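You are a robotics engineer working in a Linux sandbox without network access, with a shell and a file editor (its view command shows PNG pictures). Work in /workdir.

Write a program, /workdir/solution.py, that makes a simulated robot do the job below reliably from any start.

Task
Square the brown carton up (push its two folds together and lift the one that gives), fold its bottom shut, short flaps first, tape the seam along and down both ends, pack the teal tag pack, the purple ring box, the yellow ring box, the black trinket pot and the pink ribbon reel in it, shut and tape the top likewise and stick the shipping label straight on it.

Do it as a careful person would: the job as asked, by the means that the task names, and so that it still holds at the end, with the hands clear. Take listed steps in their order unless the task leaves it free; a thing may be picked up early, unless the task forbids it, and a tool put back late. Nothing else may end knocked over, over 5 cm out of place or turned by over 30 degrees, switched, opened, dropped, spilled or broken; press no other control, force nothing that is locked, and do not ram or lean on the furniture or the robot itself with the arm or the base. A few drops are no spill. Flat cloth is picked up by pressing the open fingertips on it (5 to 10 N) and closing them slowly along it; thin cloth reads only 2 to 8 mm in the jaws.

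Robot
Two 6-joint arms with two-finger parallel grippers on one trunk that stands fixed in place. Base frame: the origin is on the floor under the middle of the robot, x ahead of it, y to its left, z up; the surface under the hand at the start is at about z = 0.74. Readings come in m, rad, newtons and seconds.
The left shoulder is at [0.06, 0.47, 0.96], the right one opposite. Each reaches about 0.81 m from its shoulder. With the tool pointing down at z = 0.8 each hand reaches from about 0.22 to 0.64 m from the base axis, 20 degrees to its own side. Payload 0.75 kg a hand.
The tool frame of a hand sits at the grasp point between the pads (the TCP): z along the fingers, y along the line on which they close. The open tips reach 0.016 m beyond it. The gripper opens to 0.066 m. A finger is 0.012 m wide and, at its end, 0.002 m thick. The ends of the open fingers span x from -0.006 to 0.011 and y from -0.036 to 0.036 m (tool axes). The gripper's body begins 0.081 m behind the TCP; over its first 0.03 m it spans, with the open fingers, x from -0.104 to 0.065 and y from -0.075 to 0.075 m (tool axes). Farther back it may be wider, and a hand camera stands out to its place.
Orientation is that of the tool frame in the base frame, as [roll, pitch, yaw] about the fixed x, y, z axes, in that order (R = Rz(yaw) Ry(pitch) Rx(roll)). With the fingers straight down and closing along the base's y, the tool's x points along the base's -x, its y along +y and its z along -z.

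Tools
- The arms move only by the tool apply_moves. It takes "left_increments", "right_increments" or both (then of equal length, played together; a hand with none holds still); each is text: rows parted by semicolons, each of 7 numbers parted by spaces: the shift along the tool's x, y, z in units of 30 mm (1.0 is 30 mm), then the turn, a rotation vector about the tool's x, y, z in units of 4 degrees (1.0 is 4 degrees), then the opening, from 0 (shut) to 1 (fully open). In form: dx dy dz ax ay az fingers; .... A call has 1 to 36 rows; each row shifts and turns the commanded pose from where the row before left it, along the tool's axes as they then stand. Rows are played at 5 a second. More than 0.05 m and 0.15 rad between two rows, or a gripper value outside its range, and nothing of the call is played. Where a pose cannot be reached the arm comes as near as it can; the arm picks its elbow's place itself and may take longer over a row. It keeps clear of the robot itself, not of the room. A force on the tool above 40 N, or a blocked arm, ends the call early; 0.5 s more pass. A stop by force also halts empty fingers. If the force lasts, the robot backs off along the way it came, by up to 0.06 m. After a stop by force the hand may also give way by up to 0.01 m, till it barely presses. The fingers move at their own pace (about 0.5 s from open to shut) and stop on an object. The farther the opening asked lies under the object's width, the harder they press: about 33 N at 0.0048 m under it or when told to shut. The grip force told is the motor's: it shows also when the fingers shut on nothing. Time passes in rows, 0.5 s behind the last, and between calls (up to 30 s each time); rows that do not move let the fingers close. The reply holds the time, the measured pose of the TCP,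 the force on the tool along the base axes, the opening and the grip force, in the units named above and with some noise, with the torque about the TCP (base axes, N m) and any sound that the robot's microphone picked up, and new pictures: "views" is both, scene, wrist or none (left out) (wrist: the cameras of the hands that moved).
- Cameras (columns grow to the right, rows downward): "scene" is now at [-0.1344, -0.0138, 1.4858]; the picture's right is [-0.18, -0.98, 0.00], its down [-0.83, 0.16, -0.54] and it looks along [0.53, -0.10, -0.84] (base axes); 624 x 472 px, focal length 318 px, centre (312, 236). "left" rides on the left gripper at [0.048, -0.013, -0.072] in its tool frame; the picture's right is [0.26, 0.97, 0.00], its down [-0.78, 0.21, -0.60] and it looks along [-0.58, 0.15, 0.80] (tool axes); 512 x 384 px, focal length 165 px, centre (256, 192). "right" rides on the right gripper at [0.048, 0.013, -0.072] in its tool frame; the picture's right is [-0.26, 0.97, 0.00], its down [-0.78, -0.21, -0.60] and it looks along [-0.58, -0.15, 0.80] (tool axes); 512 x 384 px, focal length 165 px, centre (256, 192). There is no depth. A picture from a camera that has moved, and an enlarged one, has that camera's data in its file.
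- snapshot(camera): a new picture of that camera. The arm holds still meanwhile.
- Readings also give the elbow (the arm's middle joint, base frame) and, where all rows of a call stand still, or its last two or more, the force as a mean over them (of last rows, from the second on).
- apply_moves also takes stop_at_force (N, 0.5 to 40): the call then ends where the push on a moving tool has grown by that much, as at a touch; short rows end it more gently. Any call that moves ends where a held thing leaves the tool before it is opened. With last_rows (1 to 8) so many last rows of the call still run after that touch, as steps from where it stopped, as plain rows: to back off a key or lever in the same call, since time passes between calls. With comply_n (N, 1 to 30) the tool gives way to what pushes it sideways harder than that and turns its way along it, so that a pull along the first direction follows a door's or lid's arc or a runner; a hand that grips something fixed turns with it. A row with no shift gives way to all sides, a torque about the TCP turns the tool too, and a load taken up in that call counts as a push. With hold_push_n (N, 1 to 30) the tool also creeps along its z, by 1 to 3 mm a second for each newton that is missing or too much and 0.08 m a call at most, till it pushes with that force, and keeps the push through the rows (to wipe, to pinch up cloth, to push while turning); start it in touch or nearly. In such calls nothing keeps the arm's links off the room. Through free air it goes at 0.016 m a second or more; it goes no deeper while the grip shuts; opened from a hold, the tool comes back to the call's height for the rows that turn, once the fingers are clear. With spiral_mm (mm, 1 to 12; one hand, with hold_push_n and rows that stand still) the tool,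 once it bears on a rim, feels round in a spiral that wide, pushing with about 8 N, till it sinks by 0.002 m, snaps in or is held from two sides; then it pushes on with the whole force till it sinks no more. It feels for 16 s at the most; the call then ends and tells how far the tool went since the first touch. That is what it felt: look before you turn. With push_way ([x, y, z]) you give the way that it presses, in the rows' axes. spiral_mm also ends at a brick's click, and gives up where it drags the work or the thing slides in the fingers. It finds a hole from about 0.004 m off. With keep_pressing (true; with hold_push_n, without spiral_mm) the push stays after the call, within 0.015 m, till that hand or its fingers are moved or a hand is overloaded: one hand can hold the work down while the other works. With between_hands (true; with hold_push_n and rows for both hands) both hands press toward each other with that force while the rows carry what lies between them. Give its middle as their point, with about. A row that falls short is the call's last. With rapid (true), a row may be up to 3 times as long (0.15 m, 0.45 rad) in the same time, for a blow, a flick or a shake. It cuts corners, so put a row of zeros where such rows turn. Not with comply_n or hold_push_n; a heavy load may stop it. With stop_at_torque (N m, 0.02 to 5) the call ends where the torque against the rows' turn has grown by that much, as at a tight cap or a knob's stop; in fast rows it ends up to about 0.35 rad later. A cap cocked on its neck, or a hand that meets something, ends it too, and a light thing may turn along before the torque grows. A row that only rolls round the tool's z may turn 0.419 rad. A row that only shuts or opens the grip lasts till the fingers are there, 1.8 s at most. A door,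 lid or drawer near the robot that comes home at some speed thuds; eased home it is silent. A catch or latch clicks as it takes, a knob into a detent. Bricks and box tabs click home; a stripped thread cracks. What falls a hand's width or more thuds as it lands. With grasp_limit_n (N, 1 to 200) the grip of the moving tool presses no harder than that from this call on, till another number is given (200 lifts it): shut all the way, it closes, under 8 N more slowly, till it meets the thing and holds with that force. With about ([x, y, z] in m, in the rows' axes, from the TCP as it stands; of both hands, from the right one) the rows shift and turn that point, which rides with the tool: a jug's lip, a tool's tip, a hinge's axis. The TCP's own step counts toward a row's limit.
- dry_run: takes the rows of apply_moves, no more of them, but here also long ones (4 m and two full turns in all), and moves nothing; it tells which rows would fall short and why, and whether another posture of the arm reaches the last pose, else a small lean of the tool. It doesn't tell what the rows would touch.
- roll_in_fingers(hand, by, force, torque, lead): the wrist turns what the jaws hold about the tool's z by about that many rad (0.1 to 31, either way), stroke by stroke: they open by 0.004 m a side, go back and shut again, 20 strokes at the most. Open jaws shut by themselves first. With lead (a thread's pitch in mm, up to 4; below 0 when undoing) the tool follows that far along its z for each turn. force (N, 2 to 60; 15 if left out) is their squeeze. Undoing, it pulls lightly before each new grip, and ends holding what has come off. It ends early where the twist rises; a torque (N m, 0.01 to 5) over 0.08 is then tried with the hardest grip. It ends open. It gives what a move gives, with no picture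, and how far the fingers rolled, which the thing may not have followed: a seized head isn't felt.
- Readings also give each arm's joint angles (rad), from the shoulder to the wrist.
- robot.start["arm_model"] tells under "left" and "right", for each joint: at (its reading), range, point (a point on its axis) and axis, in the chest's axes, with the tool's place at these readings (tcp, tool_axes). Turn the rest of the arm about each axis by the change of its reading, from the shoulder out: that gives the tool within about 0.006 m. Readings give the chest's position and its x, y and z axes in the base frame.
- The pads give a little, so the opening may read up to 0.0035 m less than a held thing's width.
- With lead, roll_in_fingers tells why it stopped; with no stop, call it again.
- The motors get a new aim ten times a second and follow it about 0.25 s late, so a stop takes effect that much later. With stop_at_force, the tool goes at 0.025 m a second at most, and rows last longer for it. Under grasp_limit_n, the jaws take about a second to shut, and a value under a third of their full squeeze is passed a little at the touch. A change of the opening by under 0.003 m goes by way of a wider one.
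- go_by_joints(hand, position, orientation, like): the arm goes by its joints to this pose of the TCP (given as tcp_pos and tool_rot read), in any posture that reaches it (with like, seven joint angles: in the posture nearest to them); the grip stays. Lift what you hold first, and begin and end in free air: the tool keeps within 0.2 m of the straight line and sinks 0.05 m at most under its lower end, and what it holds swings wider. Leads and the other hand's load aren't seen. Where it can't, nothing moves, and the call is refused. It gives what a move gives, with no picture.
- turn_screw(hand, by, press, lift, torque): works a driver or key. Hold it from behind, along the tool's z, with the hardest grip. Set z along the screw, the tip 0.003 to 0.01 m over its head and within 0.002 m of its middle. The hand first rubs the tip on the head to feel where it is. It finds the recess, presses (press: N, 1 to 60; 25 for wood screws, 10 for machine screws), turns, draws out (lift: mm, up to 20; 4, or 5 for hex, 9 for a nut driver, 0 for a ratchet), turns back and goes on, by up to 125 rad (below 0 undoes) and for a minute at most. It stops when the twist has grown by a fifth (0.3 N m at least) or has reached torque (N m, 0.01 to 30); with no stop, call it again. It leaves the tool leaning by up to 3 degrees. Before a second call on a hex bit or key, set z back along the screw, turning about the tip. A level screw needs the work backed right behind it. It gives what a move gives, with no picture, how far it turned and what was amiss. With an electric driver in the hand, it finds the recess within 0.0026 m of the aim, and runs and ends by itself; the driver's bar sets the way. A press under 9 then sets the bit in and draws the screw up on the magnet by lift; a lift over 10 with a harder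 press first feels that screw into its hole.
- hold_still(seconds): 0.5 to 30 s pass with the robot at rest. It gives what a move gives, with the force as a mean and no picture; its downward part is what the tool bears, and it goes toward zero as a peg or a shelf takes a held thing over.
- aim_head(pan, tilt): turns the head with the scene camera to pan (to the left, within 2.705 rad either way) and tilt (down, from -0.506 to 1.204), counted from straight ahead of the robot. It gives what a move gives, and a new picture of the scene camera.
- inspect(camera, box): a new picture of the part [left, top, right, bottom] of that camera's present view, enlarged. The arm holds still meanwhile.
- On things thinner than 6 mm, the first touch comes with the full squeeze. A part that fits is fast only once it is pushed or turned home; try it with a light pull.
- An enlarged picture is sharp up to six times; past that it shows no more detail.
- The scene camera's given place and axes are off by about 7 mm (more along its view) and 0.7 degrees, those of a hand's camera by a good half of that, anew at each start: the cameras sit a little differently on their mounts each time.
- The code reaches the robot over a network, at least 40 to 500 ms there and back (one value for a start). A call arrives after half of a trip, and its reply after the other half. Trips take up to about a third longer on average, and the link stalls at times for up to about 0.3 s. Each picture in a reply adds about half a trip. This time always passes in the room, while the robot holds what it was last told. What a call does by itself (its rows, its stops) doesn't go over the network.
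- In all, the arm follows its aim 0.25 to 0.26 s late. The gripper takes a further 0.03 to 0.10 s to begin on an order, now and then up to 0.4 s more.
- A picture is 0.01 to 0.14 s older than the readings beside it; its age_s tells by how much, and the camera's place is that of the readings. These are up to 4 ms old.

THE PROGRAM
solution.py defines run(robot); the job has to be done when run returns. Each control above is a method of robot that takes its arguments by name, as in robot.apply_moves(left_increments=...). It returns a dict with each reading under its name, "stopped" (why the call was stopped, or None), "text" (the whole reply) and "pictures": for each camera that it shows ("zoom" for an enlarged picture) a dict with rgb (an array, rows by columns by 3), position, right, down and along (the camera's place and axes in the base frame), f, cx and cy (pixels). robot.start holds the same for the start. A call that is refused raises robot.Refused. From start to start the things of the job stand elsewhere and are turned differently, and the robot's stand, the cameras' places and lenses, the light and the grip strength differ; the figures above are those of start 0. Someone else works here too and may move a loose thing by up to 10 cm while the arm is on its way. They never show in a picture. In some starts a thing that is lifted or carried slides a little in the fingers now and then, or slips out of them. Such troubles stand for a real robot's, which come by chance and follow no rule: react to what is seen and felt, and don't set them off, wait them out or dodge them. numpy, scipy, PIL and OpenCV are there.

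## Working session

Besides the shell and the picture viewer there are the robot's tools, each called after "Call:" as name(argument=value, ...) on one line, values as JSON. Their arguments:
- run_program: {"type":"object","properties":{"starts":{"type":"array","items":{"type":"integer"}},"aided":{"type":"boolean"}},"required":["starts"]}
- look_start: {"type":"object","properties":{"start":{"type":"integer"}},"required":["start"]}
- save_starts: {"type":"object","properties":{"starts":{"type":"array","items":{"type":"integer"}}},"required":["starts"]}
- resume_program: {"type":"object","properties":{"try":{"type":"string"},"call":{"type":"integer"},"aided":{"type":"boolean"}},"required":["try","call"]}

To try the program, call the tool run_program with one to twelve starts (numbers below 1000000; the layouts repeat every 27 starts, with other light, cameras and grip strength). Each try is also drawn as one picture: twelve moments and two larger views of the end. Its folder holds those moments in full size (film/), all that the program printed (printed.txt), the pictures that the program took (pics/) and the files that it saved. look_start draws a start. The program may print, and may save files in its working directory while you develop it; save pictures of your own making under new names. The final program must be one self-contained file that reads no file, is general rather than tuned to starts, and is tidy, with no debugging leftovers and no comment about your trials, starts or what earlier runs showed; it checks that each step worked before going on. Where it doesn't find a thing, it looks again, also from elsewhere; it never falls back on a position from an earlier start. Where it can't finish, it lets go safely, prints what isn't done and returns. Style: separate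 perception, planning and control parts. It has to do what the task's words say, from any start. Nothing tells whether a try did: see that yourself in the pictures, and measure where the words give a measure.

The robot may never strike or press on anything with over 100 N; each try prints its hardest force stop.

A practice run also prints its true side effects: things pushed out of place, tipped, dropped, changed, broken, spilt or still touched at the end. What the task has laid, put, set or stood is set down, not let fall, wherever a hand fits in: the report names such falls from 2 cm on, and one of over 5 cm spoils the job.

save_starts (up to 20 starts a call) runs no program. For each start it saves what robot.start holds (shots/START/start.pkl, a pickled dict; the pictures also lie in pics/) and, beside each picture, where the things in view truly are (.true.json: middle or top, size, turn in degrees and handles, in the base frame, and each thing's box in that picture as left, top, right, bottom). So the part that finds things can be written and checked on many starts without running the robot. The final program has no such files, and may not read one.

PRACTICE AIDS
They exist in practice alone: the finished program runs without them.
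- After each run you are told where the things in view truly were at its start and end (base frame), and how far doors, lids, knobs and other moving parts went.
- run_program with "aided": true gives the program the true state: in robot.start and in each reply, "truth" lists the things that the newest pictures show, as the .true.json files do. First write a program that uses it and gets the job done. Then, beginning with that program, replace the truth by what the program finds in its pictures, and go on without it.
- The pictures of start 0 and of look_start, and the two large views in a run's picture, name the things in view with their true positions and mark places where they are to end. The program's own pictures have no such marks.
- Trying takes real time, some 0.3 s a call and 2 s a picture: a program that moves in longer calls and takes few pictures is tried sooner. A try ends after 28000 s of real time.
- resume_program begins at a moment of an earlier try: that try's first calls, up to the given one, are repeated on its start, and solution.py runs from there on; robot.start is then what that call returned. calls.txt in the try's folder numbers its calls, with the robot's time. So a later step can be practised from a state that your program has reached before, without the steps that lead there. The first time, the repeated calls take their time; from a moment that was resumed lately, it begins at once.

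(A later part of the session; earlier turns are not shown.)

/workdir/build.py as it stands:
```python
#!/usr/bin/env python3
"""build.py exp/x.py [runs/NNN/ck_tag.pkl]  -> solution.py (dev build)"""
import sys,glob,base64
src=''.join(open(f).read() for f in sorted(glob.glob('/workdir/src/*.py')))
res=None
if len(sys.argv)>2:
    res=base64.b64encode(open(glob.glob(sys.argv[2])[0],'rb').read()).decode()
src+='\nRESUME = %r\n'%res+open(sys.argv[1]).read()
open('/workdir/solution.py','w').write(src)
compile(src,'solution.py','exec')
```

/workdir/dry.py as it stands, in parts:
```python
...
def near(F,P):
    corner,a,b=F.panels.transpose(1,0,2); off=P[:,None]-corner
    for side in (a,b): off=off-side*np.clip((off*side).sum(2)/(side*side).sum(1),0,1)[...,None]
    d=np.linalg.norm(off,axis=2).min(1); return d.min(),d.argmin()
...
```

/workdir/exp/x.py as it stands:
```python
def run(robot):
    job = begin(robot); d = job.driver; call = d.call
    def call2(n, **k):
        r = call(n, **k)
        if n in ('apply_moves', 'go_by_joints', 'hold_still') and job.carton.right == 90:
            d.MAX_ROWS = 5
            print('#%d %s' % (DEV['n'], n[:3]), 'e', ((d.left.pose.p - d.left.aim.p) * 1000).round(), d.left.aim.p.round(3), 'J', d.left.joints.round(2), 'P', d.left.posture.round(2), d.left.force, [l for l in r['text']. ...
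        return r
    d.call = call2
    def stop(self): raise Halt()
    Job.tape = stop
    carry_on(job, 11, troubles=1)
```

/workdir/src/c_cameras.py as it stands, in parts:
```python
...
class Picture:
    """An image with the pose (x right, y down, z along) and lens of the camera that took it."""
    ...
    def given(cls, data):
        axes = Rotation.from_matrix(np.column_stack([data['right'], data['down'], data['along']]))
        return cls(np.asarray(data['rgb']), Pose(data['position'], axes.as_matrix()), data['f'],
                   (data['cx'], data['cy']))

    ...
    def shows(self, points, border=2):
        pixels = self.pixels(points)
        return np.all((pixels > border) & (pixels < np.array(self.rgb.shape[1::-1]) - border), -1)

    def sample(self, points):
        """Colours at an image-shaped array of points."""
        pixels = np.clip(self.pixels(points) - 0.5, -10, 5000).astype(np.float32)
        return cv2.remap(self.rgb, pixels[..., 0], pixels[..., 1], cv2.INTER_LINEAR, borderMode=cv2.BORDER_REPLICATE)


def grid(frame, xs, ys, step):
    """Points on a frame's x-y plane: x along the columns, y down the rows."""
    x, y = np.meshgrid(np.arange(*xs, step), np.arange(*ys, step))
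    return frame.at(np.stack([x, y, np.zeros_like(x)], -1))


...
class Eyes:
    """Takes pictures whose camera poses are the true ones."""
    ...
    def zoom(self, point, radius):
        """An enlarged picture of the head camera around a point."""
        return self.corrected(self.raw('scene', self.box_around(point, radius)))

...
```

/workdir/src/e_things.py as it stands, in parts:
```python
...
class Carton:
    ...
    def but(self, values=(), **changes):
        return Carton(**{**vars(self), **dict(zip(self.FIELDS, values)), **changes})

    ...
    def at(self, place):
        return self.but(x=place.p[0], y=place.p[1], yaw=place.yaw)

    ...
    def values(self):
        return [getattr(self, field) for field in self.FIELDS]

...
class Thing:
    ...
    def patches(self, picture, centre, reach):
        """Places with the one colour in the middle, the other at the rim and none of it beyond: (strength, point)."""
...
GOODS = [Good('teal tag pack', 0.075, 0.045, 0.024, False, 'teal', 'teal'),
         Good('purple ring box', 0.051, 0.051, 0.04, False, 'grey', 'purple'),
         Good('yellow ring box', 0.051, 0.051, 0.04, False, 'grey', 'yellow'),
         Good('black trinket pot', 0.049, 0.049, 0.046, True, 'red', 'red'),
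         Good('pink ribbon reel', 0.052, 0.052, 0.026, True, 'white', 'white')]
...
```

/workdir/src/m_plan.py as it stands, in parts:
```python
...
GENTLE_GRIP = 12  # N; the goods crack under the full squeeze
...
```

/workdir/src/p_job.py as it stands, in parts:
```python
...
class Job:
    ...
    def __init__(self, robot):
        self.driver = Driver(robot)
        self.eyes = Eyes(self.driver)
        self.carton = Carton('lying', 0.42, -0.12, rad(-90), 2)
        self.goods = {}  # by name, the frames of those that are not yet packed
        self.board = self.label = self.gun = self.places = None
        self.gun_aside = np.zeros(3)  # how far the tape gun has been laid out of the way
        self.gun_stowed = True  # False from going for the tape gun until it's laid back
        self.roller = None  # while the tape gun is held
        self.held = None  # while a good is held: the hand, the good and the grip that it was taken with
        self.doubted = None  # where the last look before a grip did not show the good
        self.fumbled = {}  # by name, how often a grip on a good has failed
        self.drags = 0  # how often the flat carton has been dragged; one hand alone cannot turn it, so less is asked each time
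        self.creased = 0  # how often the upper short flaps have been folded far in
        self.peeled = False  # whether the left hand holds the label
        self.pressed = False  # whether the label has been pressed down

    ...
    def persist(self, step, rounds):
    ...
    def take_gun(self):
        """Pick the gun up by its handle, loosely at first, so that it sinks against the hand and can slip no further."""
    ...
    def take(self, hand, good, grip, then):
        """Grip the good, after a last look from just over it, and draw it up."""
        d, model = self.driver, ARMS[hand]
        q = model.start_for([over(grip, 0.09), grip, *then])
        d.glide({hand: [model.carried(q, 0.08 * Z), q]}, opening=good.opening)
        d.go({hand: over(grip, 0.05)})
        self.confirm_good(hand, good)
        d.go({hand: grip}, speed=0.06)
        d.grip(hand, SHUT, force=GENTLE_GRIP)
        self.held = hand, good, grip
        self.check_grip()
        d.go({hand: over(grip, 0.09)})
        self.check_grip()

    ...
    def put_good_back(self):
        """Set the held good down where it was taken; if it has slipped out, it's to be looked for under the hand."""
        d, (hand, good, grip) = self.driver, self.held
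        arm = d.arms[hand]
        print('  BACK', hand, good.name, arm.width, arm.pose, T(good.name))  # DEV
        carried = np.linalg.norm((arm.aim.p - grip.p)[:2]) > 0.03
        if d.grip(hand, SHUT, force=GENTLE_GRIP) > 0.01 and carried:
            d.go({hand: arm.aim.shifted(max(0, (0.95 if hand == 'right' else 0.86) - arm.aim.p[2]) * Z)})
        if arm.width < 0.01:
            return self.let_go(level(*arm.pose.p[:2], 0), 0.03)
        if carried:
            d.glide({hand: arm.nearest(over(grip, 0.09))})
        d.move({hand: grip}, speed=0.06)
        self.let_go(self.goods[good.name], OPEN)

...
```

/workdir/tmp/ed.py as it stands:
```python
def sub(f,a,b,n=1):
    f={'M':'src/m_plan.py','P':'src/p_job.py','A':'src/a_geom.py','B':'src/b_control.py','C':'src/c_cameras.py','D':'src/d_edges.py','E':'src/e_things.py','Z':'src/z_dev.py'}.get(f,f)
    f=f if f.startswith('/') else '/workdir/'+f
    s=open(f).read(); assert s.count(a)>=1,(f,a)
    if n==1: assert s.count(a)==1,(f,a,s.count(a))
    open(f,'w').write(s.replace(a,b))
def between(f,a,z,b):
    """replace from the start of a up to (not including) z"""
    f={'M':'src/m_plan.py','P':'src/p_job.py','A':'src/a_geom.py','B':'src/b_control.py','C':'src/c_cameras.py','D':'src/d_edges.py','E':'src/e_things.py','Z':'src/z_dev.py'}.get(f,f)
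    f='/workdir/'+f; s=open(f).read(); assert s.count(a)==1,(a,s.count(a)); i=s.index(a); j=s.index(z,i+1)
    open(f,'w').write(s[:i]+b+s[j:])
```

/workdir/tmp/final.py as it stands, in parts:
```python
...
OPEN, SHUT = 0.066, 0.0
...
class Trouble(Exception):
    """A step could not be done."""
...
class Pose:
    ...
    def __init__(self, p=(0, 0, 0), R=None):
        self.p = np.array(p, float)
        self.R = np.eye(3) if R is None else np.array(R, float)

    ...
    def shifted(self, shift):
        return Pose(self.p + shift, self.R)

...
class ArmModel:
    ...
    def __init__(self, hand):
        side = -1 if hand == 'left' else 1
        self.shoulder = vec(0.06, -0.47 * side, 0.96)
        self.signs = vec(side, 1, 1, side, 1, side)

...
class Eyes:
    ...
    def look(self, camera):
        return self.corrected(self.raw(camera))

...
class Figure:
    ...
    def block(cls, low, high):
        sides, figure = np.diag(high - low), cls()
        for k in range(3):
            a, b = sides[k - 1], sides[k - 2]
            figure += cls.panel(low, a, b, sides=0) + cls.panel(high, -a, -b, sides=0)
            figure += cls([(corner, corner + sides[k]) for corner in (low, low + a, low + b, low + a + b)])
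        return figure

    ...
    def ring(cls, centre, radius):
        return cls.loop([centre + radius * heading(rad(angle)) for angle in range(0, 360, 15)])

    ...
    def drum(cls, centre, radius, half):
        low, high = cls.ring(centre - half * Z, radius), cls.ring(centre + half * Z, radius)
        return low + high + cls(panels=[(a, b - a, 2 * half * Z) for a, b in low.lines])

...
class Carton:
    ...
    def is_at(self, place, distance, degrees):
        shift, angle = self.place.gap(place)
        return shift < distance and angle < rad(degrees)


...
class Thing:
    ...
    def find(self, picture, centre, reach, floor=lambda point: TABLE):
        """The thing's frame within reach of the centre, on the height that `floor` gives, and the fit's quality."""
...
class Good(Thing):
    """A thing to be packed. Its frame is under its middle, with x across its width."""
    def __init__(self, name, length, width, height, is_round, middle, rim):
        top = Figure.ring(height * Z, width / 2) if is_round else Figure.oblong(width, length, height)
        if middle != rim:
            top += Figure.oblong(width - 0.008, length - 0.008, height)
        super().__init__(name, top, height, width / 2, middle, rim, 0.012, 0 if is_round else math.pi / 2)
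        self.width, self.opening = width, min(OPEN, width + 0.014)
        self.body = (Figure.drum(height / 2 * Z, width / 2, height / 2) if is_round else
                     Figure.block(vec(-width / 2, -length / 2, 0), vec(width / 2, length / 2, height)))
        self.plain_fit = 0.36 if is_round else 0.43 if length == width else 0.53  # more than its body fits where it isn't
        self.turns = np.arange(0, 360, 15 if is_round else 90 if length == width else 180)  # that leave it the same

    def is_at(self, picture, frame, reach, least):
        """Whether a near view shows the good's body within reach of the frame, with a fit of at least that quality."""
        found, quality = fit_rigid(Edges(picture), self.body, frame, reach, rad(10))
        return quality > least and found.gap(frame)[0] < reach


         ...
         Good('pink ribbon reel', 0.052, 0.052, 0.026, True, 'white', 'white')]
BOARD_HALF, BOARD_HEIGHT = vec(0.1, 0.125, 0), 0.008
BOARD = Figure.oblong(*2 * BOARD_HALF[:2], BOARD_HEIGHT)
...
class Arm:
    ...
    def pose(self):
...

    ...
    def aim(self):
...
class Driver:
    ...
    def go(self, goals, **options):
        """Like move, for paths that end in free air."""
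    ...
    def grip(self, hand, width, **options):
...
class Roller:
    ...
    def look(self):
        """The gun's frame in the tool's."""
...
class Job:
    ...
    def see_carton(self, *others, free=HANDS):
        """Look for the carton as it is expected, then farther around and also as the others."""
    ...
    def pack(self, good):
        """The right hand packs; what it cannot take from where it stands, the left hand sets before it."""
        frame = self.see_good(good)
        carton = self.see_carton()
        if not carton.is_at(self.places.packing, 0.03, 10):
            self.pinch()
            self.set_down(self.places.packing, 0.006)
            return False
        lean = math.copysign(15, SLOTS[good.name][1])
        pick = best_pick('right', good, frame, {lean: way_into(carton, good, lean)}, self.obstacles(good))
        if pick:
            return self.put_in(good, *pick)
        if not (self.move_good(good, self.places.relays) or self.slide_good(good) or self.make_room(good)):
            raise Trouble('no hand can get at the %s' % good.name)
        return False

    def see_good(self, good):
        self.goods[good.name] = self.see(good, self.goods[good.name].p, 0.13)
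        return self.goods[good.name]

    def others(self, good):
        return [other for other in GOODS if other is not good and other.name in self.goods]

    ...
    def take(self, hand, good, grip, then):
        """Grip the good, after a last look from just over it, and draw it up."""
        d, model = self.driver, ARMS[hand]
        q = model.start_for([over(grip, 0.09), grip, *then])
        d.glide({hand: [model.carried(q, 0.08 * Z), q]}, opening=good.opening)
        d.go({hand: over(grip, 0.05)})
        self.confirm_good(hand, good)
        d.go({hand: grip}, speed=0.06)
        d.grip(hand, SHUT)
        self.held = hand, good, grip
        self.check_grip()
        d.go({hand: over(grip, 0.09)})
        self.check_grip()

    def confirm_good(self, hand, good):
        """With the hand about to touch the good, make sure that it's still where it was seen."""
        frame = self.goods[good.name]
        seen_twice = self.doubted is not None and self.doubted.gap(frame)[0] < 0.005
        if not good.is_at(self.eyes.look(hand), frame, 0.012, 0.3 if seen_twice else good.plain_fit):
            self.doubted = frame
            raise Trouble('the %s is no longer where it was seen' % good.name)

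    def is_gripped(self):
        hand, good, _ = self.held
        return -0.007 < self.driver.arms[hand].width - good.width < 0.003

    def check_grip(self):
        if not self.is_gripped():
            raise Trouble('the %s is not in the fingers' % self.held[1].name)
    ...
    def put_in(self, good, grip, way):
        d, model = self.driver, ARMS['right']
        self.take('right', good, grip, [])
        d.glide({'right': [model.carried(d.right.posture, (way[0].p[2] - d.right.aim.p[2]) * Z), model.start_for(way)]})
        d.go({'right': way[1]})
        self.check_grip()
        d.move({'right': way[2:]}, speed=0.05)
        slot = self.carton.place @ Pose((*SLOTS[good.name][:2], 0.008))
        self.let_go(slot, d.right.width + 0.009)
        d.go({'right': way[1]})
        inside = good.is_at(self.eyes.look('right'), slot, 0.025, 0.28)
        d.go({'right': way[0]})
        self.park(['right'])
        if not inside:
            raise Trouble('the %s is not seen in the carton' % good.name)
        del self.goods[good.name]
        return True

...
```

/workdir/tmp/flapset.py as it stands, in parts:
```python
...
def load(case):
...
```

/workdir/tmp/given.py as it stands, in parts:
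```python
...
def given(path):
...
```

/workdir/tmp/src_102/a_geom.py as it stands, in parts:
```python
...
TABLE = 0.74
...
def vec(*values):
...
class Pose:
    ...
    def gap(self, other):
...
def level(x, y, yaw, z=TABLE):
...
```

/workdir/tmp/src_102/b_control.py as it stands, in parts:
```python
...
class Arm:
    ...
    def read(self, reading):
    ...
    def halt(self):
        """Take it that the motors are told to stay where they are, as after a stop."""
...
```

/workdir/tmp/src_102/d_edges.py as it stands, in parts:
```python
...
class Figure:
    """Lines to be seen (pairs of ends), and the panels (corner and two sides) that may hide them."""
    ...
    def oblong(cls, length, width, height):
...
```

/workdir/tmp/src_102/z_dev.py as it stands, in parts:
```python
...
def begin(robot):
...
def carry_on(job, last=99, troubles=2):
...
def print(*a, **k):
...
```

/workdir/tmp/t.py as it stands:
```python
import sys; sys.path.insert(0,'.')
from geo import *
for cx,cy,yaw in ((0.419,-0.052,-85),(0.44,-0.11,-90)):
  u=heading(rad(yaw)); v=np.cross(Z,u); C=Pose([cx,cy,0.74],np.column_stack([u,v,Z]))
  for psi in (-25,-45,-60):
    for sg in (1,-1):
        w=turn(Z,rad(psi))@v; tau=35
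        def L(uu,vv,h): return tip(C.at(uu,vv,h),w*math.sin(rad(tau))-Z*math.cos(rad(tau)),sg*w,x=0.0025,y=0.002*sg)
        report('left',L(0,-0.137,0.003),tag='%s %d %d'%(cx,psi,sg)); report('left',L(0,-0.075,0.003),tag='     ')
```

```bash
cd /workdir && cat > tmp/cmp_top.py <<'EOF'
exec(open('tmp/given.py').read())
import io, contextlib, copy, sys, time
def given2(path, gains):
    d=json.load(open(path[:-4]+'.json')); d['rgb']=cv2.imread(path)[...,::-1].copy(); p=Picture.given(d); p.gains=gains; return p
def gains_of(run):
    table = grid(level(0, 0, 0), (0.3, 0.6), (-0.6, 0), 0.004); cols=[]
    for b in sorted(glob.glob(run+'/pics/*zoom.png'))[:3]:
        p=given2(b,np.ones(3)); cols.append(p.sample(table)[p.shows(table)])
    c=np.concatenate(cols); w=(c[:,0]+20.)/(c[:,2]+20.)
    return Eyes.TABLE_COLOUR/np.median(c[w>0.82*np.percentile(w,85)],0)
def variant(g):
    v=copy.copy(g); v.figure=g.body+(Figure.oblong(g.width-0.008,g.width-0.008,g.height) if g.middle!=g.rim else Figure()); v.slack=0.02; return v
def quiet(f,*a):
    with contextlib.redirect_stdout(io.StringIO()): return f(*a)
EOF
cat > tmp/cmp1.py <<'EOF'
exec(open('tmp/cmp_top.py').read())
runs=sorted(glob.glob('runs/099_*')+glob.glob('runs/100_*')+glob.glob('runs/102_*'))[PART::2]
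for run in runs:
    fs=sorted(glob.glob(run+'/pics/*zoom.png')); G=gains_of(run); pic=given2(fs[3],G); out=[]
    for g in GOODS:
        f,q=quiet(g.find,pic,vec(0.42,0.16,TABLE),0.18,lambda p:TABLE+0.008)
        f2,q2=quiet(variant(g).find,pic,vec(0.42,0.16,TABLE),0.18,lambda p:TABLE+0.008)
        out.append('%s %.2f %.2f %s'%(g.name[:3],q,q2,'--' if f is None else '%2.0f'%(f.gap(f2)[0]*1000)))
    print(run[5:],' | '.join(out),flush=True)
EOF
time ( (echo "PART=0"; cat tmp/cmp1.py) | ./py > tmp/c0.txt & (echo "PART=1"; cat tmp/cmp1.py) | ./py > tmp/c1.txt; wait); sort tmp/c0.txt tmp/c1.txt
```

```text
099_start75 tea 0.62 0.66  0 | pur 0.55 0.56  1 | yel 0.58 0.58  1 | bla 0.51 0.43  1 | pin 0.53 0.54  1
099_start76 tea 0.64 0.67  0 | pur 0.58 0.58  1 | yel 0.60 0.62  1 | bla 0.51 0.49  1 | pin 0.59 0.59  0
099_start77 tea 0.63 0.64  1 | pur 0.58 0.55  1 | yel 0.65 0.65  1 | bla 0.55 0.44  1 | pin 0.60 0.58  0
099_start78 tea 0.43 0.58  3 | pur 0.57 0.47  2 | yel 0.58 0.56  1 | bla 0.54 0.44  1 | pin 0.58 0.59  1
099_start79 tea 0.64 0.65  0 | pur 0.56 0.55  1 | yel 0.59 0.59  1 | bla 0.50 0.48  1 | pin 0.60 0.60  0
099_start80 tea 0.63 0.66  1 | pur 0.53 0.53  1 | yel 0.59 0.61  1 | bla 0.53 0.47  1 | pin 0.55 0.57  1
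099_start81 tea 0.64 0.66  1 | pur 0.61 0.60  1 | yel 0.63 0.65  0 | bla 0.50 0.48  1 | pin 0.58 0.56  0
099_start82 tea 0.61 0.64  1 | pur 0.56 0.56  1 | yel 0.59 0.58  1 | bla 0.52 0.47  1 | pin 0.57 0.57  1
099_start83 tea 0.68 0.66  1 | pur 0.60 0.56  1 | yel 0.58 0.57  1 | bla 0.50 0.44  1 | pin 0.60 0.52  0
099_start84 tea 0.66 0.64  0 | pur 0.58 0.56  1 | yel 0.59 0.60  1 | bla 0.52 0.48  1 | pin 0.60 0.56  0
099_start85 tea 0.52 0.67  9 | pur 0.57 0.54  1 | yel 0.59 0.63  1 | bla 0.56 0.49  1 | pin 0.59 0.54  0
099_start86 tea 0.65 0.69  0 | pur 0.61 0.58  1 | yel 0.65 0.66  1 | bla 0.53 0.47  1 | pin 0.56 0.54  0
100_start87 tea 0.61 0.64  1 | pur 0.57 0.56  1 | yel 0.59 0.59  1 | bla 0.53 0.45  2 | pin 0.60 0.58  1
100_start88 tea 0.64 0.68  0 | pur 0.59 0.59  1 | yel 0.61 0.60  1 | bla 0.52 0.48  1 | pin 0.55 0.55  1
100_start89 tea 0.65 0.67  0 | pur 0.59 0.57  1 | yel 0.59 0.63  1 | bla 0.55 0.48  1 | pin 0.58 0.54  0
100_start90 tea 0.60 0.64  1 | pur 0.57 0.50  2 | yel 0.59 0.54  2 | bla 0.57 0.49  1 | pin 0.55 0.53  1
100_start91 tea 0.67 0.67  1 | pur 0.60 0.58  1 | yel 0.60 0.59  1 | bla 0.50 0.46  2 | pin 0.56 0.53  0
100_start92 tea 0.65 0.67  0 | pur 0.61 0.58  2 | yel 0.58 0.58  1 | bla 0.56 0.48  1 | pin 0.60 0.55  0
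100_start93 tea 0.62 0.64  1 | pur 0.54 0.51  2 | yel 0.61 0.62  0 | bla 0.53 0.45  1 | pin 0.60 0.56  1
100_start94 tea 0.65 0.66  0 | pur 0.60 0.60  1 | yel 0.66 0.65  0 | bla 0.50 0.44  1 | pin 0.58 0.60  1
100_start95 tea 0.64 0.68  0 | pur 0.60 0.60  1 | yel 0.59 0.60  1 | bla 0.55 0.49  1 | pin 0.60 0.54  1
100_start96 tea 0.64 0.67  1 | pur 0.60 0.60  0 | yel 0.55 0.58  0 | bla 0.50 0.49  0 | pin 0.56 0.51  0
100_start97 tea 0.64 0.65  1 | pur 0.60 0.56  1 | yel 0.66 0.65  0 | bla 0.50 0.44  1 | pin 0.61 0.57  1
100_start98 tea 0.63 0.65  1 | pur 0.62 0.63  1 | yel 0.65 0.63  1 | bla 0.54 0.52  1 | pin 0.58 0.55  0
102_start100 tea 0.66 0.69  0 | pur 0.60 0.59  1 | yel 0.62 0.63  1 | bla 0.53 0.51  1 | pin 0.57 0.55  1
102_start101 tea 0.67 0.70  0 | pur 0.61 0.55  1 | yel 0.58 0.62  0 | bla 0.54 0.46  1 | pin 0.61 0.55  0
102_start102 tea 0.63 0.66  1 | pur 0.55 0.55  2 | yel 0.58 0.59  1 | bla 0.51 0.46  1 | pin 0.58 0.56  1
102_start103 tea 0.65 0.66  1 | pur 0.57 0.55  1 | yel 0.60 0.60  1 | bla 0.54 0.46  1 | pin 0.61 0.59  0
102_start104 tea 0.65 0.67  0 | pur 0.62 0.63  1 | yel 0.63 0.65  1 | bla 0.55 0.47  1 | pin 0.57 0.57  0
102_start105 tea 0.63 0.57  0 | pur 0.59 0.54  1 | yel 0.63 0.60  1 | bla 0.55 0.45  1 | pin 0.61 0.58  1
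102_start106 tea 0.61 0.63  1 | pur 0.55 0.54  2 | yel 0.57 0.57  1 | bla 0.52 0.45  2 | pin 0.58 0.52  1
102_start107 tea 0.64 0.69  0 | pur 0.58 0.58  1 | yel 0.60 0.63  1 | bla 0.54 0.51  1 | pin 0.62 0.59  1
102_start108 tea 0.64 0.66  1 | pur 0.61 0.60  1 | yel 0.66 0.65  1 | bla 0.56 0.46  1 | pin 0.61 0.58  0
102_start109 tea 0.63 0.66  0 | pur 0.56 0.59  1 | yel 0.60 0.62  1 | bla 0.49 0.46  1 | pin 0.59 0.59  1
102_start110 tea 0.67 0.65  1 | pur 0.59 0.58  1 | yel 0.61 0.60  1 | bla 0.46 0.45  1 | pin 0.56 0.52  0
102_start99 tea 0.61 0.62  1 | pur 0.57 0.59  1 | yel 0.63 0.63  0 | bla 0.51 0.44  1 | pin 0.57 0.59  1
real	0m14.390s
user	0m24.219s
sys	0m3.980s
```

```bash
cd /workdir && grep -n "def zoom" -A12 src/c_cameras.py; grep -n "class Picture" -A50 src/c_cameras.py | grep -n "def "; cat > tmp/cmp2.py <<'EOF'
exec(open('tmp/cmp_top.py').read())
runs=sorted(glob.glob('runs/099_*')+glob.glob('runs/100_*')+glob.glob('runs/102_*'))[PART::2]
n=0
for run in runs:
    fs=sorted(glob.glob(run+'/pics/*zoom.png')); G=gains_of(run)
    for path in fs[8:]:
        d=json.load(open(path[:-4]+'.json'))
        from PIL import Image
        w,h=Image.open(path).size
        ray=np.array(d['along'])+np.array(d['right'])*(w/2-d['cx'])/d['f']+np.array(d['down'])*(h/2-d['cy'])/d['f']
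        c=np.array(d['position'])+ray*(0.78-d['position'][2])/ray[2]
        pic=None
        for g in GOODS:
            if pic is None: pic=given2(path,G)
            ps=g.patches(pic,vec(*c[:2],TABLE+0.004+g.height),0.09)
            if not ps or np.linalg.norm((ps[0][1]-c)[:2])>0.04: continue
            f,q=quiet(g.find,pic,c,0.1,lambda p:TABLE+0.004)
            f2,q2=quiet(variant(g).find,pic,c,0.1,lambda p:TABLE+0.004)
            n+=1
            if f is not None and max(q,q2)>0.4 and (f.gap(f2)[0]>0.005 or min(q,q2)<0.4): print(path[5:],g.name[:3],'%.2f %.2f %2.0f'%(q,q2,f.gap(f2)[0]*1000),f2.p.round(2),flush=True)
print(n)
EOF
time ( (echo "PART=0"; cat tmp/cmp2.py) | ./py > tmp/c0.txt & (echo "PART=1"; cat tmp/cmp2.py) | ./py > tmp/c1.txt; wait); sort -k2,2 tmp/c0.txt tmp/c1.txt
```

```text
199:    def zoom(self, point, radius):
200-        """An enlarged picture of the head camera around a point."""
201-        return self.corrected(self.raw('scene', self.box_around(point, radius)))
202-
203-    def learn(self, shots):
204-        """Calibrate by shots of the same things from many places. Returns the doubt (m) that is left."""
205-        self.calibration.views = [(camera, picture.pose, joints) for camera, picture, joints in shots]
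206-        self.calibration.tracks = feature_tracks([picture for _, picture, _ in shots])
207-        table = grid(level(0, 0, 0), (0.3, 0.6), (-0.6, 0), 0.004)
208-        for name in ('scene', *HANDS):
209-            colours = np.concatenate([picture.sample(table)[picture.shows(table)] for camera, picture, _ in shots if camera == name])
210-            warmth = (colours[:, 0] + 20.0) / (colours[:, 2] + 20.0)
211-            self.gains[name] = self.TABLE_COLOUR / np.median(colours[warmth > 0.82 * np.percentile(warmth, 85)], 0)
4:8-    def __init__(self, rgb, pose, f, centre, gains=None, arms=()):
9:13-    def given(cls, data):
14:18-    def pixels(self, points):
19:23-    def shows(self, points, border=2):
23:27-    def sample(self, points):
29:33-def grid(frame, xs, ys, step):
40:44-    def __init__(self, picture, points):
331
336
102_start100/pics/533_zoom.png pin 0.52 0.40  0 [ 0.45 -0.14  0.74]
102_start110/pics/559_zoom.png pin 0.45 0.34  0 [ 0.43 -0.15  0.74]
099_start82/pics/431_zoom.png tea 0.56 0.67 12 [ 0.31 -0.02  0.74]
real	1m29.373s
user	2m28.188s
sys	0m17.882s
```

```bash
cd /workdir && grep -n "surroundings(\|others(\|\.is_at(self.eyes" src/*.py && python3 - <<'EOF'
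import sys; sys.path.insert(0,'tmp')
from ed import *
between('E','''        top = Figure.ring(height * Z, width / 2) if is_round''','''        self.plain_fit =''','''        self.length, self.width, self.opening = length, width, min(OPEN, width + 0.014)
        if is_round:
            self.body, figure = Figure.drum(height / 2 * Z, width / 2, height / 2), Figure.ring(height * Z, width / 2)
        else:
            self.body = figure = Figure.block(vec(-width / 2, -length / 2, 0), vec(width / 2, length / 2, height))
        if middle != rim:
            figure = Figure.oblong(width, length, height) + Figure.oblong(width - 0.008, length - 0.008, height)
        slack, swing = 0.012 if length == width else 0.02, 0 if is_round else math.pi / 2
        super().__init__(name, figure, height, width / 2, middle, rim, slack, swing)
''')
sub('E','''    def is_at(self, picture, frame, reach, least):
        """Whether a near view shows the good's body within reach of the frame, with a fit of at least that quality."""''',
'''    def near(self, picture, frame, reach, least):
        """The good's frame, if a near view shows its body within reach of this one with a fit of at least that quality."""''')
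sub('E','''        return quality > least and found.gap(frame)[0] < reach
''','''        return found if quality > least and found.gap(frame)[0] < reach else None
''')
sub('E','''BOARD_HALF, BOARD_HEIGHT =''','''TIPPED = {good.name: Good(good.name, good.length, good.height, good.width, False, good.rim, good.rim) for good in GOODS if good.swing}
BOARD_HALF, BOARD_HEIGHT =''')
sub('P',"""        self.fumbled = {}  # by name, how often a grip on a good has failed
""","""        self.fumbled = set()  # the names of the goods that a grip has missed or lost
""")
sub('P','''        frame = self.see_good(good)
        carton = self.see_carton()
''','''        good = self.as_it_lies(good)
        frame = self.see_good(good)
        carton = self.see_carton()
''')
sub('P','''    def see_good(self, good):''','''    def as_it_lies(self, good):
        """The good, or the same on its side if it has been fumbled and looks more like that."""
        if good.name not in self.fumbled.intersection(TIPPED):
            return good
        centre = self.goods[good.name].p
        picture = self.eyes.zoom(centre, 0.19)
        return max(good, TIPPED[good.name], key=lambda form: form.find(picture, centre, 0.13, self.floor)[1])

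    def see_good(self, good):''')
sub('P','''        return [other for other in GOODS if other is not good and other.name in self.goods]''',
'''        return [other for other in GOODS if other.name in self.goods and not (good and other.name == good.name)]''')
between('P','''        self.confirm_good(hand, good)
        d.go({hand: grip}''','''        d.grip(hand, SHUT, force=GENTLE_GRIP)
        self.held''','''        grip = grip.shifted(self.confirm_good(hand, good))
        for slack in (0.009, 0.012):
            d.go({hand: grip}, speed=0.06)
            print('  down', ((d.arms[hand].pose.p - grip.p) * 1000).round())  # DEV
            if d.arms[hand].pose.gap(grip)[0] < slack:
                break
        else:
            self.fumbled.add(good.name)
            raise Trouble('the fingers do not get round the %s' % good.name)
''')
between('P','''    def confirm_good(self, hand, good):''','''    def is_gripped(self):''','''    def confirm_good(self, hand, good):
        """With the hand about to touch the good, make sure that it's still where it was seen.

        Where the head's camera keeps seeing it a little beside its place in the hand's, that shift is returned.
        """
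        frame, picture = self.goods[good.name], self.eyes.look(hand)
        if good.near(picture, frame, 0.012, good.plain_fit):
            return np.zeros(3)
        if self.doubted and self.doubted.gap(frame)[0] < 0.005 and good.near(picture, frame, 0.022, 0.3):
            return (good.near(picture, frame, 0.022, good.plain_fit) or frame).p - frame.p
        self.doubted = frame
        raise Trouble('the %s is no longer where it was seen' % good.name)

''')
sub('P','''        inside = good.is_at(self.eyes.look('right')''','''        inside = good.near(self.eyes.look('right')''')
sub('P','''        carried = np.linalg.norm((arm.aim.p - grip.p)[:2]) > 0.03
''','''        self.fumbled.add(good.name)
        carried = np.linalg.norm((arm.aim.p - grip.p)[:2]) > 0.03
''')
EOF
./final.py tmp/t.py; ./py <<'EOF'
exec(open('tmp/cmp_top.py').read())
G=gains_of('runs/102_start102')
for n in (442,454,461,484):
    pic=given2('runs/102_start102/pics/%d_zoom.png'%n,G)
    for g,c in ((GOODS[0],vec(0.31,-0.08,TABLE)),(GOODS[2],vec(0.38,0.08,TABLE))):
        print(n,g.name,[(lambda r:(r[0] and r[0].p.round(3),round(r[1],2)))(quiet(f.find,pic,c,0.13,lambda p:TABLE+0.008*(p[1]>0))) for f in (g,TIPPED[g.name])])
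for run in sorted(glob.glob('runs/102_*')):
    pic=given2(sorted(glob.glob(run+'/pics/*zoom.png'))[3],gains_of(run))
    print(run,[[round(quiet(f.find,pic,vec(0.42,0.16,TABLE),0.18,lambda p:TABLE+0.008)[1],2) for f in (g,TIPPED[g.name])] for g in GOODS[:3]])
EOF
cat > exp/two.py <<'EOF'
def run(robot):
    carry_on(begin(robot), 2, troubles=5)
EOF
./build.py exp/two.py
```

```text
src/p_job.py:192:        return drag_holds(self.carton.place, self.places.flat, self.surroundings())
src/p_job.py:247:        (x, y, lean), _ = roomiest('left', WALL_PINS, self.surroundings(), 0.04, lambda *pin: [wall_pin(sheet, *pin, up) for up in (0.04, 0)])
src/p_job.py:771:    def others(self, good):
src/p_job.py:774:    def surroundings(self, but=None):
src/p_job.py:776:        return sum((other.body.placed(self.goods[other.name]) for other in self.others(but)), BASE_PLATE + FEEDER.placed(self.label))
src/p_job.py:779:        return self.surroundings(good) + self.carton.figure
src/p_job.py:804:        for other in sorted(self.others(good), key=lambda other: self.see_good(other).gap(frame)[0])[:2]:
src/p_job.py:849:        if not good.is_at(self.eyes.look(hand), frame, reach, least):
src/p_job.py:892:        inside = good.is_at(self.eyes.look('right'), slot, 0.025, 0.28)
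undefined set()
used once ['__add__', '__matmul__', '__repr__']
2657 lines; longest 165 [1053, 1054, 1057, 1256, 1919, 1921, 1964, 1971, 2103, 2118, 2342, 2356, 2629]
442 teal tag pack [(array([ 0.322, -0.087,  0.74 ]), (0.64)), (array([ 0.308, -0.085,  0.74 ]), (0.43))]
442 yellow ring box [(array([0.373, 0.11 , 0.748]), (0.61)), (None, 0.0)]
454 teal tag pack [(array([ 0.308, -0.089,  0.74 ]), (0.47)), (array([ 0.308, -0.087,  0.74 ]), (0.63))]
454 yellow ring box [(array([0.373, 0.11 , 0.748]), (0.61)), (None, 0.0)]
461 teal tag pack [(array([ 0.308, -0.089,  0.74 ]), (0.44)), (array([ 0.308, -0.087,  0.74 ]), (0.62))]
461 yellow ring box [(array([0.373, 0.11 , 0.748]), (0.62)), (None, 0.0)]
484 teal tag pack [(array([ 0.308, -0.088,  0.74 ]), (0.48)), (array([ 0.308, -0.086,  0.74 ]), (0.64))]
484 yellow ring box [(array([0.373, 0.11 , 0.748]), (0.62)), (None, 0.0)]
runs/102_start100 [[(0.69), (0.47)], [(0.6), (0.49)], [(0.62), (0.19)]]
runs/102_start101 [[(0.7), (0.38)], [(0.61), 0.0], [(0.58), (0.24)]]
runs/102_start102 [[(0.66), (0.44)], [(0.55), (0.5)], [(0.58), (0.29)]]
runs/102_start103 [[(0.66), (0.5)], [(0.57), (0.46)], [(0.6), (0.32)]]
runs/102_start104 [[(0.67), (0.51)], [(0.62), (0.37)], [(0.63), (0.23)]]
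runs/102_start105 [[(0.57), (0.46)], [(0.59), (0.52)], [(0.63), (0.28)]]
runs/102_start106 [[(0.63), (0.45)], [(0.55), (0.5)], [(0.57), (0.29)]]
runs/102_start107 [[(0.69), (0.48)], [(0.58), (0.5)], [(0.6), (0.25)]]
runs/102_start108 [[(0.66), (0.52)], [(0.61), (0.42)], [(0.66), (0.24)]]
runs/102_start109 [[(0.66), (0.47)], [(0.56), (0.52)], [(0.6), (0.19)]]
runs/102_start110 [[(0.65), (0.41)], [(0.59), (0.47)], [(0.61), (0.27)]]
runs/102_start99 [[(0.62), (0.5)], [(0.57), (0.5)], [(0.63), (0.27)]]
```

```bash
cd /workdir && python3 - <<'EOF'
import sys; sys.path.insert(0,'tmp')
from ed import *
sub('P','''        return max(good, TIPPED[good.name], key=lambda form: form.find(picture, centre, 0.13, self.floor)[1])
''','''        upright, tipped = (form.find(picture, centre, 0.13, self.floor)[1] for form in (good, TIPPED[good.name]))
        return TIPPED[good.name] if tipped > max(0.5, upright + 0.05) else good
''')
EOF
./build.py exp/two.py
```

```text
(no output)
```

Call:
run_program(starts=[102,108,101])

```text
start 102: the program ran to its end; ended at 215 s after 122 calls; force stops 0; side effects: none; picture: runs/104_start102/film.png
truly, at the start (base frame, m): brown carton middle [0.405, -0.078, 0.742], turned -82.0 degrees; teal tag pack middle [0.54, 0.162, 0.76], turned -90.0 degrees; brown carton inside top [0.365, -0.083, 0.818], turned -82.0 degrees; purple ring box middle [0.369, 0.212, 0.768], turned -90.0 degrees; yellow ring box middle [0.369, 0.112, 0.768], turned -90.0 degrees; black trinket pot middle [0.456, 0.212, 0.771], turned -90.0 degrees; pink ribbon reel middle [0.456, 0.112, 0.761], turned -90.0 degrees; shipping label middle [0.638, 0.165, 0.815], turned -86.0 degrees; black work board middle [0.454, 0.162, 0.744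], turned -90.0 degrees; brown carton front bottom flap middle [0.321, -0.089, 0.742], turned to 0.0 degrees (shut 90.0, open 0.0); brown carton left bottom flap middle [0.321, -0.054, 0.748], turned to 0.0 degrees (shut 90.0, open 0.0); brown carton back bottom flap middle [0.342, -0.238, 0.751], turned to 0.0 degrees (shut 90.0, open 0.0); brown carton left wall middle [0.4, -0.043, 0.748], turned to 2.0 degrees (shut 90.0, open 0.0); brown carton back wall middle [0.425, -0.226, 0.751], turned to 178.0 degrees (shut 90.0, open 0.0); yellow t-shirt middle [0.635, 0.35, 0.773]; brown carton left top flap middle [0.479, -0.032, 0.748], turned to 0.0 degrees (shut 90.0, open 0.0)
truly, at the end (base frame, m): brown carton middle [0.35, -0.001, 0.861], turned -179.0 degrees; teal tag pack middle [0.54, 0.162, 0.76], turned -90.0 degrees; brown carton inside top [0.352, -0.077, 0.901], turned -179.0 degrees; purple ring box middle [0.369, 0.212, 0.768], turned -90.0 degrees; yellow ring box middle [0.369, 0.112, 0.768], turned -90.0 degrees; black trinket pot middle [0.456, 0.212, 0.771], turned -90.0 degrees; pink ribbon reel middle [0.456, 0.112, 0.761], turned -90.0 degrees; shipping label middle [0.638, 0.165, 0.815], turned -86.0 degrees; brown carton back bottom flap middle [0.358, -0.185, 0.93], turned to -53.4 degrees (shut 90.0, open 0.0); brown carton back wall middle [0.357, -0.154, 0.861], turned to 88.7 degrees (shut 90.0, open 0.0); red tape gun middle [0.534, -0.463, 0.769], turned -2.0 degrees; brown carton right bottom flap middle [0.242, -0.08, 0.941], turned to -0.0 degrees (shut 90.0, open 0.0)
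truly, parts that move: brown carton front bottom flap turns from 90 (shut) to 0 (open) degrees: 0 at the start, -70.4 to 0.1 on the way, -37.2 at the end; brown carton left bottom flap turns from 90 (shut) to 0 (open) degrees: 0 at the start, -43.9 to 0 on the way, -14.5 at the end; brown carton back bottom flap turns from 90 (shut) to 0 (open) degrees: 0 at the start, -97 to 0 on the way, -53.4 at the end; brown carton left wall turns from 90 (shut) to 0 (open) degrees: 2 at the start, 2 to 135 on the way, 92.9 at the end; brown carton back wall turns from 90 (shut) to 0 (open) degrees: 178 at the start, 45 to 178 on the way, 88.7 at the end; brown carton left top flap turns from 90 (shut) to 0 (open) degrees: 0 at the start, -0.2 to 0 on the way, -0.2 at the end; brown carton back top flap turns from 90 (shut) to 0 (open) degrees: 0 at the start, -3.3 to 1.6 on the way, 1.3 at the end; brown carton front top flap turns from 90 (shut) to 0 (open) degrees: 0 at the start, 0 to 2.6 on the way, 1.3 at the end
ALL DONE

start 108: the program ran to its end; ended at 268 s after 138 calls; force stops 0; side effects: none; picture: runs/104_start108/film.png
truly, at the start (base frame, m): brown carton middle [0.386, -0.152, 0.742], turned -96.0 degrees; teal tag pack middle [0.49, 0.112, 0.76], turned -90.0 degrees; brown carton inside top [0.346, -0.148, 0.818], turned -96.0 degrees; purple ring box middle [0.319, 0.162, 0.768], turned -90.0 degrees; yellow ring box middle [0.319, 0.062, 0.768], turned -90.0 degrees; black trinket pot middle [0.406, 0.162, 0.771], turned -90.0 degrees; pink ribbon reel middle [0.406, 0.062, 0.761], turned -90.0 degrees; shipping label middle [0.627, 0.111, 0.815], turned -84.0 degrees; brown carton left bottom flap middle [0.31, -0.109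, 0.748], turned to 0.0 degrees (shut 90.0, open 0.0); brown carton front bottom flap middle [0.302, -0.143, 0.742], turned to 0.0 degrees (shut 90.0, open 0.0); black work board middle [0.404, 0.112, 0.744], turned -90.0 degrees; brown carton left wall middle [0.389, -0.117, 0.748], turned to 2.0 degrees (shut 90.0, open 0.0); brown carton back bottom flap middle [0.286, -0.292, 0.751], turned to 0.0 degrees (shut 90.0, open 0.0); brown carton back wall middle [0.37, -0.301, 0.751], turned to 178.0 degrees (shut 90.0, open 0.0); brown carton left top flap middle [0.469, -0.126, 0.748], turned to 0.0 degrees (shut 90.0, open 0.0); brown carton front top flap middle [0.469, -0.161, 0.742], turned to 0.0 degrees (shut 90.0, open 0.0)
truly, at the end (base frame, m): brown carton middle [0.356, -0.008, 0.861], turned -178.0 degrees; teal tag pack middle [0.49, 0.112, 0.76], turned -90.0 degrees; brown carton inside top [0.358, -0.085, 0.901], turned -178.0 degrees; purple ring box middle [0.319, 0.162, 0.768], turned -90.0 degrees; yellow ring box middle [0.319, 0.062, 0.768], turned -90.0 degrees; black trinket pot middle [0.406, 0.162, 0.771], turned -90.0 degrees; pink ribbon reel middle [0.406, 0.062, 0.761], turned -90.0 degrees; shipping label middle [0.627, 0.111, 0.815], turned -84.0 degrees; brown carton back bottom flap middle [0.362, -0.192, 0.93], turned to -53.0 degrees (shut 90.0, open 0.0); red tape gun middle [0.499, -0.544, 0.769], turned 0.0 degrees; brown carton back wall middle [0.361, -0.162, 0.861], turned to 89.7 degrees (shut 90.0, open 0.0); brown carton right bottom flap middle [0.247, -0.088, 0.941], turned to -0.0 degrees (shut 90.0, open 0.0)
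truly, parts that move: brown carton left bottom flap turns from 90 (shut) to 0 (open) degrees: 0 at the start, -48.6 to 0 on the way, -23.2 at the end; brown carton front bottom flap turns from 90 (shut) to 0 (open) degrees: 0 at the start, -68.2 to 0.1 on the way, -35.7 at the end; brown carton left wall turns from 90 (shut) to 0 (open) degrees: 2 at the start, 2 to 135 on the way, 92.1 at the end; brown carton back bottom flap turns from 90 (shut) to 0 (open) degrees: 0 at the start, -96.3 to 0 on the way, -53 at the end; brown carton back wall turns from 90 (shut) to 0 (open) degrees: 178 at the start, 45 to 178 on the way, 89.7 at the end; brown carton left top flap turns from 90 (shut) to 0 (open) degrees: 0 at the start, -1.2 to 0 on the way, -1.2 at the end; brown carton front top flap turns from 90 (shut) to 0 (open) degrees: 0 at the start, 0 to 2.2 on the way, 1.2 at the end; brown carton back top flap turns from 90 (shut) to 0 (open) degrees: 0 at the start, -4.3 to 1.7 on the way, 1.5 at the end
ALL DONE

start 101: the program ran to its end; ended at 398 s after 178 calls; force stops 0; side effects: none; picture: runs/104_start101/film.png
truly, at the start (base frame, m): teal tag pack middle [0.357, 0.171, 0.76], turned 0.0 degrees; brown carton inside top [0.386, -0.208, 0.818], turned -84.0 degrees; purple ring box middle [0.308, 0.0, 0.768], turned 0.0 degrees; yellow ring box middle [0.408, 0.0, 0.768], turned 0.0 degrees; black trinket pot middle [0.308, 0.087, 0.771], turned 0.0 degrees; pink ribbon reel middle [0.408, 0.087, 0.761], turned 0.0 degrees; shipping label middle [0.589, 0.022, 0.815], turned -64.0 degrees; brown carton back bottom flap middle [0.358, -0.362, 0.751], turned to 0.0 degrees (shut 90.0, open 0.0); brown carton back wall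 middle [0.441, -0.353, 0.751], turned to 178.0 degrees (shut 90.0, open 0.0); black work board middle [0.358, 0.085, 0.744], turned 0.0 degrees; brown carton back top flap middle [0.525, -0.344, 0.751], turned to 0.0 degrees (shut 90.0, open 0.0); brown carton front bottom flap middle [0.342, -0.212, 0.742], turned to 0.0 degrees (shut 90.0, open 0.0); brown carton left bottom flap middle [0.343, -0.177, 0.748], turned to 0.0 degrees (shut 90.0, open 0.0); brown carton left wall middle [0.422, -0.169, 0.748], turned to 2.0 degrees (shut 90.0, open 0.0); brown carton front top flap middle [0.509, -0.195, 0.742], turned to 0.0 degrees (shut 90.0, open 0.0); brown carton left top flap middle [0.502, -0.16, 0.748], turned to 0.0 degrees (shut 90.0, open 0.0)
truly, at the end (base frame, m): brown carton middle [0.365, -0.063, 0.861], turned -180.0 degrees; teal tag pack middle [0.357, 0.171, 0.76], turned 0.0 degrees; brown carton inside top [0.365, -0.14, 0.901], turned -180.0 degrees; purple ring box middle [0.308, 0.0, 0.768], turned 0.0 degrees; yellow ring box middle [0.408, 0.0, 0.768], turned 0.0 degrees; black trinket pot middle [0.308, 0.087, 0.771], turned 0.0 degrees; pink ribbon reel middle [0.408, 0.087, 0.761], turned 0.0 degrees; shipping label middle [0.589, 0.022, 0.815], turned -64.0 degrees; brown carton back bottom flap middle [0.363, -0.248, 0.929], turned to -54.6 degrees (shut 90.0, open 0.0); brown carton back wall middle [0.363, -0.216, 0.861], turned to 91.0 degrees (shut 90.0, open 0.0); brown carton right bottom flap middle [0.252, -0.14, 0.941], turned to 0.2 degrees (shut 90.0, open 0.0); red tape gun middle [0.476, -0.575, 0.769], turned 8.0 degrees; brown carton right wall middle [0.252, -0.14, 0.861], turned to 89.0 degrees (shut 90.0, open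 0.0); brown carton back top flap middle [0.363, -0.216, 0.778], turned to 0.6 degrees (shut 90.0, open 0.0)
truly, parts that move: brown carton back bottom flap turns from 90 (shut) to 0 (open) degrees: 0 at the start, -98.6 to 0 on the way, -54.6 at the end; brown carton back wall turns from 90 (shut) to 0 (open) degrees: 178 at the start, 45 to 178 on the way, 91 at the end; brown carton back top flap turns from 90 (shut) to 0 (open) degrees: 0 at the start, -4.4 to 0.7 on the way, 0.6 at the end; brown carton front bottom flap turns from 90 (shut) to 0 (open) degrees: 0 at the start, -66.9 to 0.2 on the way, -35.8 at the end; brown carton left bottom flap turns from 90 (shut) to 0 (open) degrees: 0 at the start, -48.5 to 0 on the way, -24 at the end; brown carton left wall turns from 90 (shut) to 0 (open) degrees: 2 at the start, 2 to 135 on the way, 89 at the end; brown carton front top flap turns from 90 (shut) to 0 (open) degrees: 0 at the start, 0 to 2.4 on the way, 1.2 at the end; brown carton left top flap turns from 90 (shut) to 0 (open) degrees: 0 at the start, 0 to 0 on the way, 0 at the end
ALL DONE
```

```bash
cd /workdir && ls runs/104_start108/ck*end* runs/104_start102/ck*end*; cat > exp/sync_gun.py <<'EOF'
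def run(robot):
    job = begin(robot)
    job.driver.reading = robot.start
    for arm in job.driver.arms.values():
        arm.read(robot.start); arm.halt(); arm.opening = arm.width
    job.gun_stowed = False; job.creased = 2
    job.carton = job.carton.at(job.closing).but(near=70, far=70, left=45, right=45)
    DEV['step'] = 3
    job.see_carton()
    print(job.persist(job.stow_gun, 4))
EOF
./build.py exp/sync_gun.py runs/104_start108/ck_*end.pkl
```

```text
runs/104_start102/ck_0122end.pkl
runs/104_start108/ck_0138end.pkl
```

Call:
resume_program(try="102_start108", call=184, aided=true)

```text
start 108: the program ran to its end; ended at 431 s after 17 calls; force stops 0; side effects: none; picture: runs/105_start108/film.png
truly, at the start (base frame, m): brown carton middle [0.386, -0.152, 0.742], turned -96.0 degrees; teal tag pack middle [0.49, 0.112, 0.76], turned -90.0 degrees; brown carton inside top [0.346, -0.148, 0.818], turned -96.0 degrees; purple ring box middle [0.319, 0.162, 0.768], turned -90.0 degrees; yellow ring box middle [0.319, 0.062, 0.768], turned -90.0 degrees; black trinket pot middle [0.406, 0.162, 0.771], turned -90.0 degrees; pink ribbon reel middle [0.406, 0.062, 0.761], turned -90.0 degrees; shipping label middle [0.627, 0.111, 0.815], turned -84.0 degrees; brown carton left bottom flap middle [0.31, -0.109, 0.748], turned to 0.0 degrees (shut 90.0, open 0.0); brown carton front bottom flap middle [0.302, -0.143, 0.742], turned to 0.0 degrees (shut 90.0, open 0.0); black work board middle [0.404, 0.112, 0.744], turned -90.0 degrees; brown carton left wall middle [0.389, -0.117, 0.748], turned to 2.0 degrees (shut 90.0, open 0.0); brown carton back bottom flap middle [0.286, -0.292, 0.751], turned to 0.0 degrees (shut 90.0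, open 0.0); brown carton back wall middle [0.37, -0.301, 0.751], turned to 178.0 degrees (shut 90.0, open 0.0); brown carton left top flap middle [0.469, -0.126, 0.748], turned to 0.0 degrees (shut 90.0, open 0.0); brown carton front top flap middle [0.469, -0.161, 0.742], turned to 0.0 degrees (shut 90.0, open 0.0)
truly, at the end (base frame, m): brown carton middle [0.364, -0.033, 0.861], turned 179.0 degrees; teal tag pack middle [0.49, 0.112, 0.76], turned -90.0 degrees; brown carton inside top [0.363, -0.11, 0.901], turned 179.0 degrees; purple ring box middle [0.319, 0.162, 0.768], turned -90.0 degrees; yellow ring box middle [0.319, 0.062, 0.768], turned -90.0 degrees; black trinket pot middle [0.406, 0.162, 0.771], turned -90.0 degrees; pink ribbon reel middle [0.406, 0.062, 0.761], turned -90.0 degrees; shipping label middle [0.627, 0.111, 0.815], turned -84.0 degrees; brown carton back wall middle [0.355, -0.186, 0.861], turned to 92.4 degrees (shut 90.0, open 0.0); brown carton back bottom flap middle [0.355, -0.157, 0.931], turned to 50.5 degrees (shut 90.0, open 0.0); red tape gun middle [0.496, -0.546, 0.769], turned 0.0 degrees; brown carton right bottom flap middle [0.286, -0.11, 0.904], turned to 88.7 degrees (shut 90.0, open 0.0); brown carton back top flap middle [0.355, -0.185, 0.778], turned to 1.9 degrees (shut 90.0, open 0.0); brown carton right wall middle [0.248, -0.107, 0.861], turned to 87.6 degrees (shut 90.0, open 0.0)
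truly, parts that move: brown carton left bottom flap turns from 90 (shut) to 0 (open) degrees: 0 at the start, -45.8 to 121.8 on the way, 88.7 at the end; brown carton front bottom flap turns from 90 (shut) to 0 (open) degrees: 0 at the start, -72.4 to 90.5 on the way, 53 at the end; brown carton left wall turns from 90 (shut) to 0 (open) degrees: 2 at the start, 2 to 135 on the way, 87.6 at the end; brown carton back bottom flap turns from 90 (shut) to 0 (open) degrees: 0 at the start, -96.3 to 90.4 on the way, 50.5 at the end; brown carton back wall turns from 90 (shut) to 0 (open) degrees: 178 at the start, 45 to 178 on the way, 92.4 at the end; brown carton left top flap turns from 90 (shut) to 0 (open) degrees: 0 at the start, -1.4 to 0 on the way, -1 at the end; brown carton front top flap turns from 90 (shut) to 0 (open) degrees: 0 at the start, 0 to 15.2 on the way, 9.4 at the end; brown carton back top flap turns from 90 (shut) to 0 (open) degrees: 0 at the start, -4.1 to 4.8 on the way, 1.9 at the end
```

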